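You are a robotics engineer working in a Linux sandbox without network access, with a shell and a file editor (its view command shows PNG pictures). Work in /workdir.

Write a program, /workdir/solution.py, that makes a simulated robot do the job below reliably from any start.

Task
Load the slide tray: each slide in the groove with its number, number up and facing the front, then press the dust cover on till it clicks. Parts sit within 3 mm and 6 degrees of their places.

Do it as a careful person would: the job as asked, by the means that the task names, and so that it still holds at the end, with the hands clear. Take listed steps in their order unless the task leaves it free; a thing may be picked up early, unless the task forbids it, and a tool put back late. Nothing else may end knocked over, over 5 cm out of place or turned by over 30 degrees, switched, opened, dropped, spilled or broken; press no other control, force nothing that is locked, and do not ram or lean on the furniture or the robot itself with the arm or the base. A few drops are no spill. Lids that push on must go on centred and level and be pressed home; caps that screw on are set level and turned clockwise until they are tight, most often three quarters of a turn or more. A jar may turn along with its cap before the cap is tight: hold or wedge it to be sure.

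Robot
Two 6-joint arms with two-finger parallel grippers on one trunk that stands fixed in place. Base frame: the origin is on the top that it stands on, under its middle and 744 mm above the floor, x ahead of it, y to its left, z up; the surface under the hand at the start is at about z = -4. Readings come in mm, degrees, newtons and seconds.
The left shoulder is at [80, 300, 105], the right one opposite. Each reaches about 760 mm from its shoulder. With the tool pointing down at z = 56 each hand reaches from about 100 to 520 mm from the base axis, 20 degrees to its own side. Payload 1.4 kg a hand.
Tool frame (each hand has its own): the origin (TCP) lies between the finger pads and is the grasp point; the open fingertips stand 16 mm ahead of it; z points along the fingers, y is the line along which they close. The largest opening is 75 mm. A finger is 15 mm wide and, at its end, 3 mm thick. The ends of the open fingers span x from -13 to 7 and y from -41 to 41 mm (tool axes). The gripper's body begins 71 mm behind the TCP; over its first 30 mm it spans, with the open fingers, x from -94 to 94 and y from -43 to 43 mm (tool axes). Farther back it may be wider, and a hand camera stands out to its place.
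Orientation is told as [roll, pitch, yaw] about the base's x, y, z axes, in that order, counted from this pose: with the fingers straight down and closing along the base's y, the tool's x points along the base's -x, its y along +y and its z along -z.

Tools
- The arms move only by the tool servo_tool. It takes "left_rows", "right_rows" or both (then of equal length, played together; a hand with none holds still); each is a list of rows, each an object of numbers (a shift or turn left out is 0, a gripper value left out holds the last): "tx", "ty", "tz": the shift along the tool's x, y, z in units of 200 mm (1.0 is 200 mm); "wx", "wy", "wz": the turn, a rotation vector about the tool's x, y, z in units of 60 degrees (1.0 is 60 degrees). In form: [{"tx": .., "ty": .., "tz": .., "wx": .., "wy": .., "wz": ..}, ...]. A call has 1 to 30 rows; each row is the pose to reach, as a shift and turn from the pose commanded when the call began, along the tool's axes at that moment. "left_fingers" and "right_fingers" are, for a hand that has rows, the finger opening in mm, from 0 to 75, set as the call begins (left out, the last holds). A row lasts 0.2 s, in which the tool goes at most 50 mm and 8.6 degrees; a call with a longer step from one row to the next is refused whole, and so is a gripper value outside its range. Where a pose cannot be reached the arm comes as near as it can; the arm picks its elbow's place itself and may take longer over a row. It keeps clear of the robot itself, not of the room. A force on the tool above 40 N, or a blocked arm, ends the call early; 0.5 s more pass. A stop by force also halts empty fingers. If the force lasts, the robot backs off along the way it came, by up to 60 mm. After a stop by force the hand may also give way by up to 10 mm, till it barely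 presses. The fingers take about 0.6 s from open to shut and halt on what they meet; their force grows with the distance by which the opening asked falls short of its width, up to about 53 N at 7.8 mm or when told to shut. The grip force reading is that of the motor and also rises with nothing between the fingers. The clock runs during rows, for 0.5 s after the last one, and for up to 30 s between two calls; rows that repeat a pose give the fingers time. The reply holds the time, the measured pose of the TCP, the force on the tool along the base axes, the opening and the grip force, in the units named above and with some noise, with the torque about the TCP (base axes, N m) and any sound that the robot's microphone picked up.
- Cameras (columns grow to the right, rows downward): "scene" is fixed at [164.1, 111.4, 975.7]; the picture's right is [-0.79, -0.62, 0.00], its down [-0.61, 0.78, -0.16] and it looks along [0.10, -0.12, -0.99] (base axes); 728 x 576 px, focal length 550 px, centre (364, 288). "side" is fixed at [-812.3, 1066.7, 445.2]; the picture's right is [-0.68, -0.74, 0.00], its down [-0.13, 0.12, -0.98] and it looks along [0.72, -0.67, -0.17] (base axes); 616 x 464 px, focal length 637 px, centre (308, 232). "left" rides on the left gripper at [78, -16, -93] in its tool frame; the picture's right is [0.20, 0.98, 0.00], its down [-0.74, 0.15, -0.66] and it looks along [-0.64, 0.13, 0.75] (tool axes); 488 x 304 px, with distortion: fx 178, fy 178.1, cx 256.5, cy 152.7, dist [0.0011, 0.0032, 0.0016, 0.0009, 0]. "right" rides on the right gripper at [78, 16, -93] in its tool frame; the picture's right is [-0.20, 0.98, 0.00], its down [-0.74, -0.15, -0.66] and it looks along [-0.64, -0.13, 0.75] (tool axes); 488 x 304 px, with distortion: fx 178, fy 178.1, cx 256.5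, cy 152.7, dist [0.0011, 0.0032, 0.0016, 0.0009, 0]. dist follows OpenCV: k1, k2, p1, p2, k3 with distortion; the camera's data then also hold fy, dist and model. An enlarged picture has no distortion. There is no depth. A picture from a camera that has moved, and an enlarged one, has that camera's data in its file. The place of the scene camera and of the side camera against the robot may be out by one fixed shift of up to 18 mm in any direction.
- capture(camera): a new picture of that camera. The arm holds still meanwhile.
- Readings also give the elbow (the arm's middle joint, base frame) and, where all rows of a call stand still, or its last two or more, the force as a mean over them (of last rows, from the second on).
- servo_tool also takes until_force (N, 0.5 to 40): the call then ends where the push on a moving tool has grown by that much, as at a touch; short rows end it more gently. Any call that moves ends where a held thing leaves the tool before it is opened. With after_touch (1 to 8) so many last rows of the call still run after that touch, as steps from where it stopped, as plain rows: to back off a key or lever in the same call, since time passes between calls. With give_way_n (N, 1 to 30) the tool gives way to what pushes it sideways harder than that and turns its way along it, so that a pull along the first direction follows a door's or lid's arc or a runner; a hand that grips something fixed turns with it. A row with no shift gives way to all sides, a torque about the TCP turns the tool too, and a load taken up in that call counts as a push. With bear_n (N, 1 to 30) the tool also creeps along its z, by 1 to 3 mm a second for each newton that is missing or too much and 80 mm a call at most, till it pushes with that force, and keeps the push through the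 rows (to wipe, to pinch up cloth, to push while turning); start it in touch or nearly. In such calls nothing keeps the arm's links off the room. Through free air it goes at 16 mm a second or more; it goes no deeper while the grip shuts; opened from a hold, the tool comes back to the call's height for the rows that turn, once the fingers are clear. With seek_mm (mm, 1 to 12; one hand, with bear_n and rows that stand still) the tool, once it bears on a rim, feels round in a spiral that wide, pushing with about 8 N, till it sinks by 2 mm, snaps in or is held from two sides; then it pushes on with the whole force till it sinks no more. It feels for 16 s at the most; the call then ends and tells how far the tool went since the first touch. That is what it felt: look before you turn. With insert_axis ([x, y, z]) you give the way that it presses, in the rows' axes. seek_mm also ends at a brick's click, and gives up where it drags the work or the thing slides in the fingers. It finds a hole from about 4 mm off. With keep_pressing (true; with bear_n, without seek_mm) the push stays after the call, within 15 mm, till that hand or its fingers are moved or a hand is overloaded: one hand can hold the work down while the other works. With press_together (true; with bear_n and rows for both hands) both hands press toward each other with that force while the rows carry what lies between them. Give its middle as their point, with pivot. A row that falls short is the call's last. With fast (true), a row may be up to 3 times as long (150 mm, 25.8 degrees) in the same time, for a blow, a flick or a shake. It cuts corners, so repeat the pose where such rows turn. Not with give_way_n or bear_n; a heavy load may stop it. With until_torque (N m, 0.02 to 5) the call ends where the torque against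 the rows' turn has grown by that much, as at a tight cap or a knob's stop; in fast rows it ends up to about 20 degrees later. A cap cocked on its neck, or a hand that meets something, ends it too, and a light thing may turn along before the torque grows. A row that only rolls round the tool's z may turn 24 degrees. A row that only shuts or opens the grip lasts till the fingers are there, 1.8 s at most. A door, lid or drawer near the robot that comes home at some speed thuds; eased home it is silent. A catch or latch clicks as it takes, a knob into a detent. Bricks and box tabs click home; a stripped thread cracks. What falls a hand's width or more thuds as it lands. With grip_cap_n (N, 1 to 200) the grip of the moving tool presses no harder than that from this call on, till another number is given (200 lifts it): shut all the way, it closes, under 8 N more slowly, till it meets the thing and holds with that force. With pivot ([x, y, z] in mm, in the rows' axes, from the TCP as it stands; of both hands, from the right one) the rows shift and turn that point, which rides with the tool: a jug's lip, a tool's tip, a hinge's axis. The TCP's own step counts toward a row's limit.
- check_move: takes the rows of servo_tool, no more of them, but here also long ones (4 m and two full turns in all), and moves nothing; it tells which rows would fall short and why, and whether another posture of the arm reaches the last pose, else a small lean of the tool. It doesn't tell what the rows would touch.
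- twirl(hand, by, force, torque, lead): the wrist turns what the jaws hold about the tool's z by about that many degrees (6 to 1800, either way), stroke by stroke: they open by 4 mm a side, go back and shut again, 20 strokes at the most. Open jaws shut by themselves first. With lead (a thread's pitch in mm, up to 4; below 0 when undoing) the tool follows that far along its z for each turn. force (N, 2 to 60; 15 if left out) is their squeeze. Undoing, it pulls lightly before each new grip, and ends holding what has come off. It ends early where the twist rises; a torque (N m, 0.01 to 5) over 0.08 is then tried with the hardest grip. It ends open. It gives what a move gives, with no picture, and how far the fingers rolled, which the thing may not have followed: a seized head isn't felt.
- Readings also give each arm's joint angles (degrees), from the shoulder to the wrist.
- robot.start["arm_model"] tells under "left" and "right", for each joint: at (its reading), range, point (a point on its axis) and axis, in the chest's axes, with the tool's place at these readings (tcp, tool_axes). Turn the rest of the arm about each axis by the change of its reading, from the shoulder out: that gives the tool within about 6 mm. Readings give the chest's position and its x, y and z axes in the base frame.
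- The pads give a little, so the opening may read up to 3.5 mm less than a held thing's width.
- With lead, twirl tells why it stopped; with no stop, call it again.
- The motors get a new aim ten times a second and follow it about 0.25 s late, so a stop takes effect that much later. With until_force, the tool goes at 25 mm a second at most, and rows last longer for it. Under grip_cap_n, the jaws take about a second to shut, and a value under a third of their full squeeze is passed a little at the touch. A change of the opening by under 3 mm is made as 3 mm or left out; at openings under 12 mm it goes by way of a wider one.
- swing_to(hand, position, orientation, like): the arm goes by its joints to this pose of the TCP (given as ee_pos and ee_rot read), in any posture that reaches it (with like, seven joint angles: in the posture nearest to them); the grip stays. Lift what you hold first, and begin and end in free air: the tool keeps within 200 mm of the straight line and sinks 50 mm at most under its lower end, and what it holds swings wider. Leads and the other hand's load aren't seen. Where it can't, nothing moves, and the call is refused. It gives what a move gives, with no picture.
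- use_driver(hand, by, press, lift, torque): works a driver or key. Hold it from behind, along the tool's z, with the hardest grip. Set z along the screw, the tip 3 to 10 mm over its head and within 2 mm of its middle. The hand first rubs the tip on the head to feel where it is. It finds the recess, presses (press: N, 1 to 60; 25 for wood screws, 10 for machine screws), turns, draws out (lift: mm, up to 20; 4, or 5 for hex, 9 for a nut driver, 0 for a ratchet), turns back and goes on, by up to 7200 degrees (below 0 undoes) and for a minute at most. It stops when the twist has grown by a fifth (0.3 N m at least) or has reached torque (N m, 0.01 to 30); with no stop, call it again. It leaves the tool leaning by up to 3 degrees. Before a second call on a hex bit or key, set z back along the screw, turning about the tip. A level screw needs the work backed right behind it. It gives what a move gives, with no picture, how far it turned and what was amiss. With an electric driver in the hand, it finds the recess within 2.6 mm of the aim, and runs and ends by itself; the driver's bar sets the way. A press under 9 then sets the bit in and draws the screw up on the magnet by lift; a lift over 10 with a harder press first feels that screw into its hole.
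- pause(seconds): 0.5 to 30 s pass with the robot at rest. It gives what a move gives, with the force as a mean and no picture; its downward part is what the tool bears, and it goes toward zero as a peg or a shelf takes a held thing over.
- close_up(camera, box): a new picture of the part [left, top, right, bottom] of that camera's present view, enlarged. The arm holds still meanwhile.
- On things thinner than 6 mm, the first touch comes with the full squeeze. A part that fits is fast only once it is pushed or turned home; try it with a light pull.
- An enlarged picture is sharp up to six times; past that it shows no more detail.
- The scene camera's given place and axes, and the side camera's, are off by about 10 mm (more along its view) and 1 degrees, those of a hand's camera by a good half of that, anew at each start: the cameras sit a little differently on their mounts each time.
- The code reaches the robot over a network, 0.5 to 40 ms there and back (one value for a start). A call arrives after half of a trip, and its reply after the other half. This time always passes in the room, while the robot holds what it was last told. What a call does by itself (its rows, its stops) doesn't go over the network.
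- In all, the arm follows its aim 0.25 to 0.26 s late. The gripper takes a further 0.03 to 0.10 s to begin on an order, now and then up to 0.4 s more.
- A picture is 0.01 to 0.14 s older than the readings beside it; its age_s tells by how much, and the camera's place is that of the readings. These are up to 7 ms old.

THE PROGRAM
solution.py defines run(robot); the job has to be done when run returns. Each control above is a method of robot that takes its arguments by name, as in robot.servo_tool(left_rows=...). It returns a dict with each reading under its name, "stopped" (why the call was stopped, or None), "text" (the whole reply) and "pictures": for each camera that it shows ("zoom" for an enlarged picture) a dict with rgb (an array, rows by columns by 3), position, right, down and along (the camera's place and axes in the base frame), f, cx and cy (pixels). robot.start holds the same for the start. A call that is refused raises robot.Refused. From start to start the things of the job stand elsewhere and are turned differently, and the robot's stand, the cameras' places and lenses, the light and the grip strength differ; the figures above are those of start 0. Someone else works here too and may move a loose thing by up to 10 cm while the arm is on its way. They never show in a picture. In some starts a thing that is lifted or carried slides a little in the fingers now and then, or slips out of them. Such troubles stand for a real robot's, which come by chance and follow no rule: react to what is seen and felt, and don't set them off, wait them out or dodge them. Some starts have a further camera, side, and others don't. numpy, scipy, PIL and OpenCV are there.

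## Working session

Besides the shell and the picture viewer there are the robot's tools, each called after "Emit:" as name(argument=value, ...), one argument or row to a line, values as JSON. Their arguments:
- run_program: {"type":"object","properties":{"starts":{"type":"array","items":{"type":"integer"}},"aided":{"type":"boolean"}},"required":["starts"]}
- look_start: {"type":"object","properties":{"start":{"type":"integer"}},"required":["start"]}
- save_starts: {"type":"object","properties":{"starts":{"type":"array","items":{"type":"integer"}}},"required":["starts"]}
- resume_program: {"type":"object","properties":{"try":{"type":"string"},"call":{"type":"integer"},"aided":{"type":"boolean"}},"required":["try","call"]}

Start 0 reads:
time: 0.0
left_ee_pos: [396.6, 296.8, 116.7]
left_ee_rot: [-0.1, 0.9, 0.0]
left_wrist_force: [0.5, 0.2, 0.3]
left_torque: [-0.03, -0.04, -0.01]
left_finger_gap: 75.1
left_finger_force: 0.0
left_joint angles: [0.4, 25.2, 0.0, 75.7, 80.0, 89.9, 0.4]
left_elbow: [192.0, 298.9, 344.1]
right_ee_pos: [396.6, -296.5, 121.6]
right_ee_rot: [0.3, 1.4, 0.0]
right_wrist_force: [-0.4, 0.5, 0.4]
right_torque: [0.03, 0.0, -0.01]
right_finger_gap: 75.1
right_finger_force: 0.0
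right_joint angles: [0.4, 25.9, 0.0, 73.8, 81.8, 89.7, 0.4]
right_elbow: [194.9, -299.2, 342.8]
chest position: [-0.0, -0.1, 104.9]
chest axes: [[1.0, 0.0, 0.0], [0.0, 1.0, 0.0], [0.0, 0.0, 1.0]]
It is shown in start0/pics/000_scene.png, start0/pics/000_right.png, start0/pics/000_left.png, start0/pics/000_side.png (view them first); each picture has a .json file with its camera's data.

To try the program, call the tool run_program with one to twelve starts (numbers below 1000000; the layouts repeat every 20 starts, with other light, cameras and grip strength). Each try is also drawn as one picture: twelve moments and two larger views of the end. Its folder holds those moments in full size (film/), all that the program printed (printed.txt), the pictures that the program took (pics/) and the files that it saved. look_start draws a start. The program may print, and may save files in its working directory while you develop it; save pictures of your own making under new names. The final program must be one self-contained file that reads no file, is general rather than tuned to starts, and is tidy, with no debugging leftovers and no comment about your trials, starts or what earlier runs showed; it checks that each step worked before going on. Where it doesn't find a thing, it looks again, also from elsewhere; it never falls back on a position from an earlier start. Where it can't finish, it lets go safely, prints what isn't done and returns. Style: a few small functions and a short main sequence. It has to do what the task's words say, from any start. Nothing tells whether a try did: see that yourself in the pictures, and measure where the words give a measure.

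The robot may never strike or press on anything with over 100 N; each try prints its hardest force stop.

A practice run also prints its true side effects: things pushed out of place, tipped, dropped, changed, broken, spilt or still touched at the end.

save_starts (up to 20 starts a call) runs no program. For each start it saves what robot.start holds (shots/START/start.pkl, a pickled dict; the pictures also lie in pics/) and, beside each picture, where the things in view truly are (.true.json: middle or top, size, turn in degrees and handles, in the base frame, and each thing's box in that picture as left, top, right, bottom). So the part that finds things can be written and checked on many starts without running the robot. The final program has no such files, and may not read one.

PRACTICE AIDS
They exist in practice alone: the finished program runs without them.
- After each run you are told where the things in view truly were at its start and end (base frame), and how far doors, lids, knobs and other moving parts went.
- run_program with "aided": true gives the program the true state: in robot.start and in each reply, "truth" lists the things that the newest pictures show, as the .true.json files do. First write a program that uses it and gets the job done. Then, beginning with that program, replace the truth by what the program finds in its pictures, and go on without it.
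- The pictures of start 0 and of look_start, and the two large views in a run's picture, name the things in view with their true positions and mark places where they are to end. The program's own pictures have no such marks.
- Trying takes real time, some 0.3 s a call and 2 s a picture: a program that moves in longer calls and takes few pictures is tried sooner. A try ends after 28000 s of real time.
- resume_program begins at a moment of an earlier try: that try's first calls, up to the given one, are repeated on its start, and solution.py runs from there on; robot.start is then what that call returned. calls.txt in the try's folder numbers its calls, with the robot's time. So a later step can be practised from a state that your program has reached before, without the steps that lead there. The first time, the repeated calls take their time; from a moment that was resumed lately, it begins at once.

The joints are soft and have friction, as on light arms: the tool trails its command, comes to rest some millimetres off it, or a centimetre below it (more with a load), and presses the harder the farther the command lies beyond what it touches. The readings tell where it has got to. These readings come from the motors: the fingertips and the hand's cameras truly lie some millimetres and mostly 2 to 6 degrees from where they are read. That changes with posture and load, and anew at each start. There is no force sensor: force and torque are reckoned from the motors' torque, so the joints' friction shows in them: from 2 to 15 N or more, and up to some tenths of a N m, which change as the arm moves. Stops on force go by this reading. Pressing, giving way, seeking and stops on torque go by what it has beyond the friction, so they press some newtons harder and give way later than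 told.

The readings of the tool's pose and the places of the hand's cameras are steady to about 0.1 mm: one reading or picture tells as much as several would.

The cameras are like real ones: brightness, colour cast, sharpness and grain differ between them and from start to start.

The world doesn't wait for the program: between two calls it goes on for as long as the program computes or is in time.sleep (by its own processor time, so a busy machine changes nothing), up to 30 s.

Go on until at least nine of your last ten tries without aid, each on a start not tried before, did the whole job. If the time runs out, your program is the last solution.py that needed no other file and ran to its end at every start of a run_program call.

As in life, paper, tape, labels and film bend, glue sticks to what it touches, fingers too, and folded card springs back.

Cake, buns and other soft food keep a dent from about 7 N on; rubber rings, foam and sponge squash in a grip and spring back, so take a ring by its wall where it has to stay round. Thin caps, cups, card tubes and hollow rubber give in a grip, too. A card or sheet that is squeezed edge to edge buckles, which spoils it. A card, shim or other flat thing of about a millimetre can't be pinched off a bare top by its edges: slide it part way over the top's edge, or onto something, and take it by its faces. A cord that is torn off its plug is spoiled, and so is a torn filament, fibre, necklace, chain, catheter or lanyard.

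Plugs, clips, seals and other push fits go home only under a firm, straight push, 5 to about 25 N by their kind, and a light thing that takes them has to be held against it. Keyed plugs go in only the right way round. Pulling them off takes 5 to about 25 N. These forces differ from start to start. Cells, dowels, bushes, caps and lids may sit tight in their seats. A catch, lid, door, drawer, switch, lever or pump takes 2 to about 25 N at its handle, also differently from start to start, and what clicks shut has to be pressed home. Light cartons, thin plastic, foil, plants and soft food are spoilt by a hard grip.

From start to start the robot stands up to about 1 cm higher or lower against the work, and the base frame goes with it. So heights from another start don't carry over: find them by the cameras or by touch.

```bash
cd /workdir; ls -laR . | head -50; cat start0/pics/*.json; nproc; python3 -V
```

```text
.:
total 16
drwxr-xr-x  4 agent agent 4096 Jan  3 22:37 .
drwxr-xr-x 22 root  root  4096 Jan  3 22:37 ..
drwxr-xr-x  2 agent agent 4096 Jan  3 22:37 pics
drwxr-xr-x  3 agent agent 4096 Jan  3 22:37 start0

./pics:
total 8
drwxr-xr-x 2 agent agent 4096 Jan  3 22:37 .
drwxr-xr-x 4 agent agent 4096 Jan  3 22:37 ..

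./start0:
total 12
drwxr-xr-x 3 agent agent 4096 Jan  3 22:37 .
drwxr-xr-x 4 agent agent 4096 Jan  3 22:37 ..
drwxr-xr-x 2 agent agent 4096 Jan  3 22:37 pics

./start0/pics:
total 1756
drwxr-xr-x 2 agent agent   4096 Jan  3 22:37 .
drwxr-xr-x 3 agent agent   4096 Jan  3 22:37 ..
-rw-r--r-- 1 agent agent    271 Jan  1  1970 000_left.json
-rw-r--r-- 1 agent agent 241596 Jan  1  1970 000_left.png
-rw-r--r-- 1 agent agent    274 Jan  1  1970 000_right.json
-rw-r--r-- 1 agent agent 215246 Jan  1  1970 000_right.png
-rw-r--r-- 1 agent agent    196 Jan  1  1970 000_scene.json
-rw-r--r-- 1 agent agent 765957 Jan  1  1970 000_scene.png
-rw-r--r-- 1 agent agent    195 Jan  1  1970 000_side.json
-rw-r--r-- 1 agent agent 543423 Jan  1  1970 000_side.png
{"position": [321.1, 281.2, 211.6], "right": [-0.2025, 0.9792, 0.0027], "down": [0.7485, 0.153, 0.6453], "along": [0.6315, 0.1327, -0.7639], "f": 178.0, "cx": 256.5, "cy": 152.7, "fy": 178.1, "dist": [0.0011, 0.0032, 0.0016, 0.0009, 0], "model": "radial", "age_s": 0.127}{"position": [322.4, -280.9, 216.1], "right": [0.2031, 0.9791, 0.0015], "down": [0.7544, -0.1575, 0.6373], "along": [0.6242, -0.1284, -0.7707], "f": 178.0, "cx": 256.5, "cy": 152.7, "fy": 178.1, "dist": [0.0011, 0.0032, 0.0016, 0.0009, 0], "model": "radial", "age_s": 0.135}{"position": [164.1, 111.4, 975.7], "right": [-0.7863, -0.6178, 0.0], "down": [-0.6103, 0.7768, -0.1555], "along": [0.0961, -0.1223, -0.9878], "f": 549.5, "cx": 364.0, "cy": 288.0, "age_s": 0.118}{"position": [-812.3, 1066.7, 445.2], "right": [-0.6772, -0.7358, 0.0], "down": [-0.127, 0.1169, -0.985], "along": [0.7248, -0.667, -0.1726], "f": 637.4, "cx": 308.0, "cy": 232.0, "age_s": 0.133}2
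Python 3.13.15
```

View /workdir/start0/pics/000_scene.png

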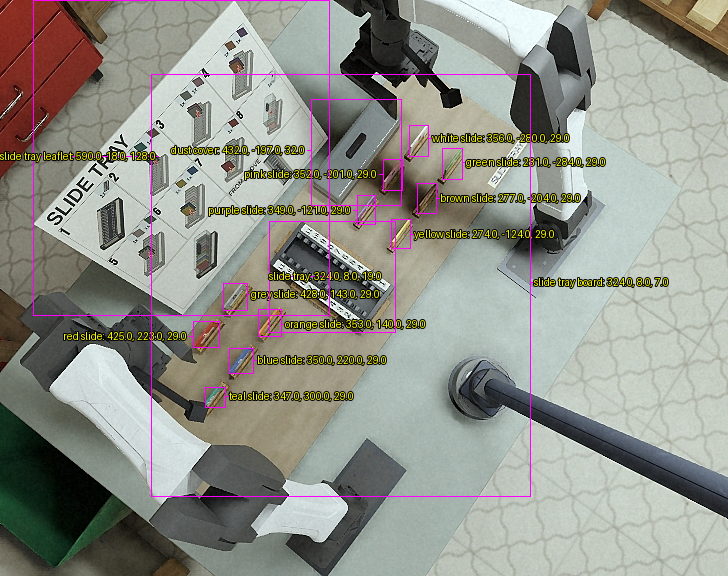

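View /workdir/start0/pics/000_right.png

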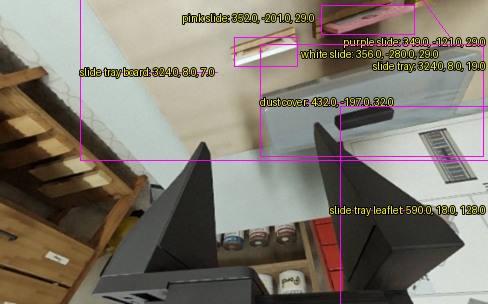

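View /workdir/start0/pics/000_left.png

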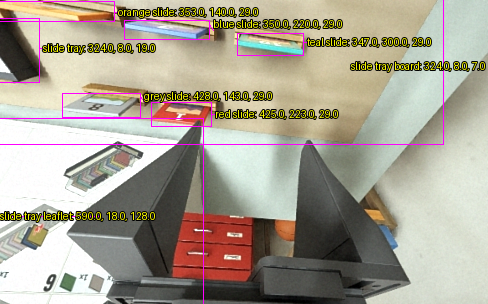

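View /workdir/start0/pics/000_side.png

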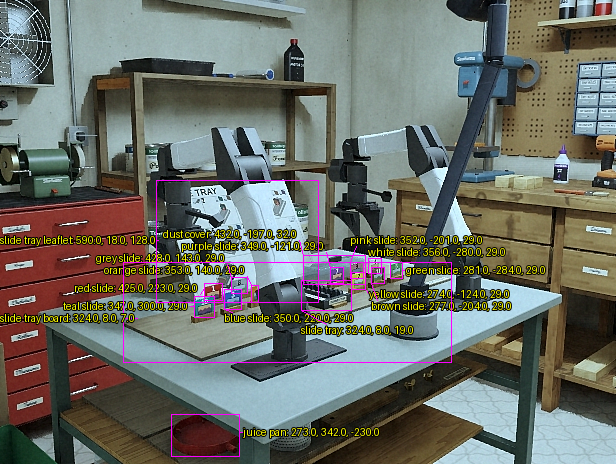

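Emit:
save_starts(
  starts=[0,1,2,3,4,5,6,7,8,9,10,11,12,13,14,15,16,17,18,19],
)

```text
shots/0: start.pkl, pics/000_scene.true.json, pics/000_right.true.json, pics/000_left.true.json, pics/000_side.true.json
shots/1: start.pkl, pics/000_scene.true.json, pics/000_right.true.json, pics/000_left.true.json, pics/000_side.true.json
shots/2: start.pkl, pics/000_scene.true.json, pics/000_right.true.json, pics/000_left.true.json, pics/000_side.true.json
shots/3: start.pkl, pics/000_scene.true.json, pics/000_right.true.json, pics/000_left.true.json, pics/000_side.true.json
shots/4: start.pkl, pics/000_scene.true.json, pics/000_right.true.json, pics/000_left.true.json, pics/000_side.true.json
shots/5: start.pkl, pics/000_scene.true.json, pics/000_right.true.json, pics/000_left.true.json, pics/000_side.true.json
shots/6: start.pkl, pics/000_scene.true.json, pics/000_right.true.json, pics/000_left.true.json, pics/000_side.true.json
shots/7: start.pkl, pics/000_scene.true.json, pics/000_right.true.json, pics/000_left.true.json, pics/000_side.true.json
shots/8: start.pkl, pics/000_scene.true.json, pics/000_right.true.json, pics/000_left.true.json, pics/000_side.true.json
shots/9: start.pkl, pics/000_scene.true.json, pics/000_right.true.json, pics/000_left.true.json, pics/000_side.true.json
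shots/10: start.pkl, pics/000_scene.true.json, pics/000_right.true.json, pics/000_left.true.json, pics/000_side.true.json
shots/11: start.pkl, pics/000_scene.true.json, pics/000_right.true.json, pics/000_left.true.json, pics/000_side.true.json
shots/12: start.pkl, pics/000_scene.true.json, pics/000_right.true.json, pics/000_left.true.json, pics/000_side.true.json
shots/13: start.pkl, pics/000_scene.true.json, pics/000_right.true.json, pics/000_left.true.json, pics/000_side.true.json
shots/14: start.pkl, pics/000_scene.true.json, pics/000_right.true.json, pics/000_left.true.json, pics/000_side.true.json
shots/15: start.pkl, pics/000_scene.true.json, pics/000_right.true.json, pics/000_left.true.json, pics/000_side.true.json
shots/16: start.pkl, pics/000_scene.true.json, pics/000_right.true.json, pics/000_left.true.json, pics/000_side.true.json
shots/17: start.pkl, pics/000_scene.true.json, pics/000_right.true.json, pics/000_left.true.json, pics/000_side.true.json
shots/18: start.pkl, pics/000_scene.true.json, pics/000_right.true.json, pics/000_left.true.json, pics/000_side.true.json
shots/19: start.pkl, pics/000_scene.true.json, pics/000_right.true.json, pics/000_left.true.json, pics/000_side.true.json
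```

```bash
cd /workdir; ls shots/0 shots/0/pics; cat shots/0/pics/000_scene.true.json; echo; python3 -c "
import pickle
d=pickle.load(open('shots/0/start.pkl','rb'))
for k,v in d.items():
    if k=='pictures':
        for c,p in v.items(): print(c,{a:(b if a!='rgb' else b.shape) for a,b in p.items()})
    else: print(k,v)
"; pip list 2>/dev/null; free -g; fc-list | head -30
```

```text
shots/0:
pics
start.pkl

shots/0/pics:
000_left.json
000_left.png
000_left.true.json
000_right.json
000_right.png
000_right.true.json
000_scene.json
000_scene.png
000_scene.true.json
000_side.json
000_side.png
000_side.true.json
{"time_s": 0.0, "things": [{"name": "red slide", "centre": [425.0, 223.0, 29.0], "size": [50.0, 3.0, 50.0], "yaw": -88.0, "tilt": 0, "foot_top_z": [4.0, 54.0], "box": [193, 321, 219, 347]}, {"name": "yellow slide", "centre": [274.0, -124.0, 29.0], "size": [50.0, 3.0, 50.0], "yaw": -88.0, "tilt": 0, "foot_top_z": [4.0, 54.0], "box": [391, 219, 410, 248]}, {"name": "blue slide", "centre": [350.0, 220.0, 29.0], "size": [50.0, 3.0, 50.0], "yaw": -88.0, "tilt": 0, "foot_top_z": [4.0, 54.0], "box": [229, 348, 253, 373]}, {"name": "white slide", "centre": [356.0, -280.0, 29.0], "size": [50.0, 3.0, 50.0], "yaw": -88.0, "tilt": 0, "foot_top_z": [4.0, 54.0], "box": [409, 125, 428, 156]}, {"name": "green slide", "centre": [281.0, -284.0, 29.0], "size": [50.0, 3.0, 50.0], "yaw": -88.0, "tilt": 0, "foot_top_z": [4.0, 54.0], "box": [442, 148, 462, 179]}, {"name": "orange slide", "centre": [353.0, 140.0, 29.0], "size": [50.0, 3.0, 50.0], "yaw": -88.0, "tilt": 0, "foot_top_z": [4.0, 54.0], "box": [258, 309, 281, 336]}, {"name": "purple slide", "centre": [349.0, -121.0, 29.0], "size": [50.0, 3.0, 50.0], "yaw": -88.0, "tilt": 0, "foot_top_z": [4.0, 54.0], "box": [357, 195, 375, 224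]}, {"name": "grey slide", "centre": [428.0, 143.0, 29.0], "size": [50.0, 3.0, 50.0], "yaw": -88.0, "tilt": 0, "foot_top_z": [4.0, 54.0], "box": [223, 283, 247, 310]}, {"name": "pink slide", "centre": [352.0, -201.0, 29.0], "size": [50.0, 3.0, 50.0], "yaw": -88.0, "tilt": 0, "foot_top_z": [4.0, 54.0], "box": [383, 159, 402, 190]}, {"name": "teal slide", "centre": [347.0, 300.0, 29.0], "size": [50.0, 3.0, 50.0], "yaw": -88.0, "tilt": 0, "foot_top_z": [4.0, 54.0], "box": [205, 387, 225, 407]}, {"name": "brown slide", "centre": [277.0, -204.0, 29.0], "size": [50.0, 3.0, 50.0], "yaw": -88.0, "tilt": 0, "foot_top_z": [4.0, 54.0], "box": [417, 183, 436, 213]}, {"name": "dust cover", "centre": [432.0, -197.0, 32.0], "size": [65.0, 193.0, 56.0], "yaw": 2.0, "tilt": 0, "foot_top_z": [4.0, 60.0], "box": [311, 99, 401, 205]}, {"name": "slide tray", "centre": [324.0, 8.0, 19.0], "size": [96.0, 204.0, 31.0], "yaw": -88.0, "tilt": 0, "foot_top_z": [4.0, 35.0], "box": [269, 221, 395, 332]}, {"name": "slide tray board", "centre": [324.0, 8.0, 7.0], "size": [860.0, 290.0, 22.0], "yaw": -88.0, "tilt": 0, "foot_top_z": [-4.0, 18.0], "box": [151, 74, 530, 496]}, {"name": "slide tray leaflet", "centre": [590.0, 18.0, 128.0], "size": [420.0, 193.0, 265.0], "yaw": -89.0, "tilt": 0, "foot_top_z": [-4.0, 261.0], "box": [33, 0, 329, 315]}, {"name": "juice pan", "centre": [273.0, 342.0, -230.0], "size": [150.0, 173.0, 22.0], "yaw": -88.0, "tilt": 0, "foot_top_z": [-241.0, -219.0]}]}
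stopped None
text time: 0.0
left_ee_pos: [396.6, 296.8, 116.7]
left_ee_rot: [-0.1, 0.9, 0.0]
left_wrist_force: [0.5, 0.2, 0.3]
left_torque: [-0.03, -0.04, -0.01]
left_finger_gap: 75.1
left_finger_force: 0.0
left_joint angles: [0.4, 25.2, 0.0, 75.7, 80.0, 89.9, 0.4]
left_elbow: [192.0, 298.9, 344.1]
right_ee_pos: [396.6, -296.5, 121.6]
right_ee_rot: [0.3, 1.4, 0.0]
right_wrist_force: [-0.4, 0.5, 0.4]
right_torque: [0.03, 0.0, -0.01]
right_finger_gap: 75.1
right_finger_force: 0.0
right_joint angles: [0.4, 25.9, 0.0, 73.8, 81.8, 89.7, 0.4]
right_elbow: [194.9, -299.2, 342.8]
chest position: [-0.0, -0.1, 104.9]
chest axes: [[1.0, 0.0, 0.0], [0.0, 1.0, 0.0], [0.0, 0.0, 1.0]]
time 0.0
left_ee_pos [396.6, 296.8, 116.7]
left_ee_rot [-0.1, 0.9, 0.0]
left_wrist_force [0.5, 0.2, 0.3]
left_torque [-0.03, -0.04, -0.01]
left_finger_gap 75.1
left_finger_force 0.0
left_joint angles [0.4, 25.2, 0.0, 75.7, 80.0, 89.9, 0.4]
left_elbow [192.0, 298.9, 344.1]
right_ee_pos [396.6, -296.5, 121.6]
right_ee_rot [0.3, 1.4, 0.0]
right_wrist_force [-0.4, 0.5, 0.4]
right_torque [0.03, 0.0, -0.01]
right_finger_gap 75.1
right_finger_force 0.0
right_joint angles [0.4, 25.9, 0.0, 73.8, 81.8, 89.7, 0.4]
right_elbow [194.9, -299.2, 342.8]
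chest position [-0.0, -0.1, 104.9]
chest axes [[1.0, 0.0, 0.0], [0.0, 1.0, 0.0], [0.0, 0.0, 1.0]]
scene {'position': array([164.1, 111.4, 975.7]), 'right': array([-0.7863, -0.6178,  0.    ]), 'down': array([-0.6103,  0.7768, -0.1555]), 'along': array([ 0.0961, -0.1223, -0.9878]), 'f': 549.5, 'cx': 364.0, 'cy': 288.0, 'age_s': 0.118, 'rgb': (576, 728, 3)}
right {'position': array([ 322.4, -280.9,  216.1]), 'right': array([0.2031, 0.9791, 0.0015]), 'down': array([ 0.7544, -0.1575,  0.6373]), 'along': array([ 0.6242, -0.1284, -0.7707]), 'f': 178.0, 'cx': 256.5, 'cy': 152.7, 'fy': 178.1, 'dist': array([0.0011, 0.0032, 0.0016, 0.0009, 0.    ]), 'model': 'radial', 'age_s': 0.135, 'rgb': (304, 488, 3)}
left {'position': array([321.1, 281.2, 211.6]), 'right': array([-0.2025,  0.9792,  0.0027]), 'down': array([0.7485, 0.153 , 0.6453]), 'along': array([ 0.6315,  0.1327, -0.7639]), 'f': 178.0, 'cx': 256.5, 'cy': 152.7, 'fy': 178.1, 'dist': array([0.0011, 0.0032, 0.0016, 0.0009, 0.    ]), 'model': 'radial', 'age_s': 0.127, 'rgb': (304, 488, 3)}
side {'position': array([-812.3, 1066.7,  445.2]), 'right': array([-0.6772, -0.7358,  0.    ]), 'down': array([-0.127 ,  0.1169, -0.985 ]), 'along': array([ 0.7248, -0.667 , -0.1726]), 'f': 637.4, 'cx': 308.0, 'cy': 232.0, 'age_s': 0.133, 'rgb': (464, 616, 3)}
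arm_model {'left': {'at': [0.41, 25.21, 0.0, 75.72, 79.95, 89.86, 0.43], 'range': [[-148.0, 173.0], [-88.0, 118.0], [0.0, 0.0], [2.0, 175.0], [-88.0, 88.0], [2.0, 178.0], [-118.0, 118.0]], 'point': [[60.0, 300.0, -40.9], [80.0, 299.8, 0.0], [80.0, 299.8, 0.0], [192.4, 299.0, 238.9], [444.4, 297.2, 251.4], [482.7, 296.9, 176.8], [442.7, 297.1, 142.1]], 'axis': [[0.0, 0.0, -1.0], [0.0072, 1.0, 0.0], [0.0, 0.0, 0.0], [0.0072, 1.0, 0.0], [0.0072, 1.0, 0.0], [0.9999, -0.0072, -0.0154], [0.0154, 0.0024, 0.9999]], 'slides': [False, False, False, False, False, False, False], 'tcp': [396.7, 296.8, 11.8], 'tool_axes': [[-0.9999, -0.0002, 0.0154], [-0.0003, 1.0, -0.0024], [-0.0154, -0.0024, -0.9999]]}, 'right': {'at': [0.4, 25.85, 0.0, 73.76, 81.79, 89.7, 0.37], 'range': [[-148.0, 173.0], [-88.0, 118.0], [0.0, 0.0], [2.0, 175.0], [-88.0, 88.0], [2.0, 178.0], [-118.0, 118.0]], 'point': [[60.0, -300.0, -40.9], [80.0, -299.8, 0.0], [80.0, -299.8, 0.0], [195.1, -299.0, 237.6], [446.7, -297.3, 255.8], [484.4, -297.0, 180.9], [444.0, -297.1, 146.6]], 'axis': [[0.0, 0.0, 1.0], [-0.007, 1.0, 0.0], [0.0, 0.0, 0.0], [-0.007, 1.0, 0.0], [-0.007, 1.0, 0.0], [-0.9997, -0.007, 0.0246], [-0.0246, 0.0051, -0.9997]], 'slides': [False, False, False, False, False, False, False], 'tcp': [396.8, -296.5, 16.7], 'tool_axes': [[-0.9997, -0.0006, 0.0246], [-0.0005, 1.0, 0.0051], [-0.0246, 0.0051, -0.9997]]}}
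               total        used        free      shared  buff/cache   available
Mem:               3           0           3           0           0           3
Swap:              0           0           0bash: fc-list: command not found
```

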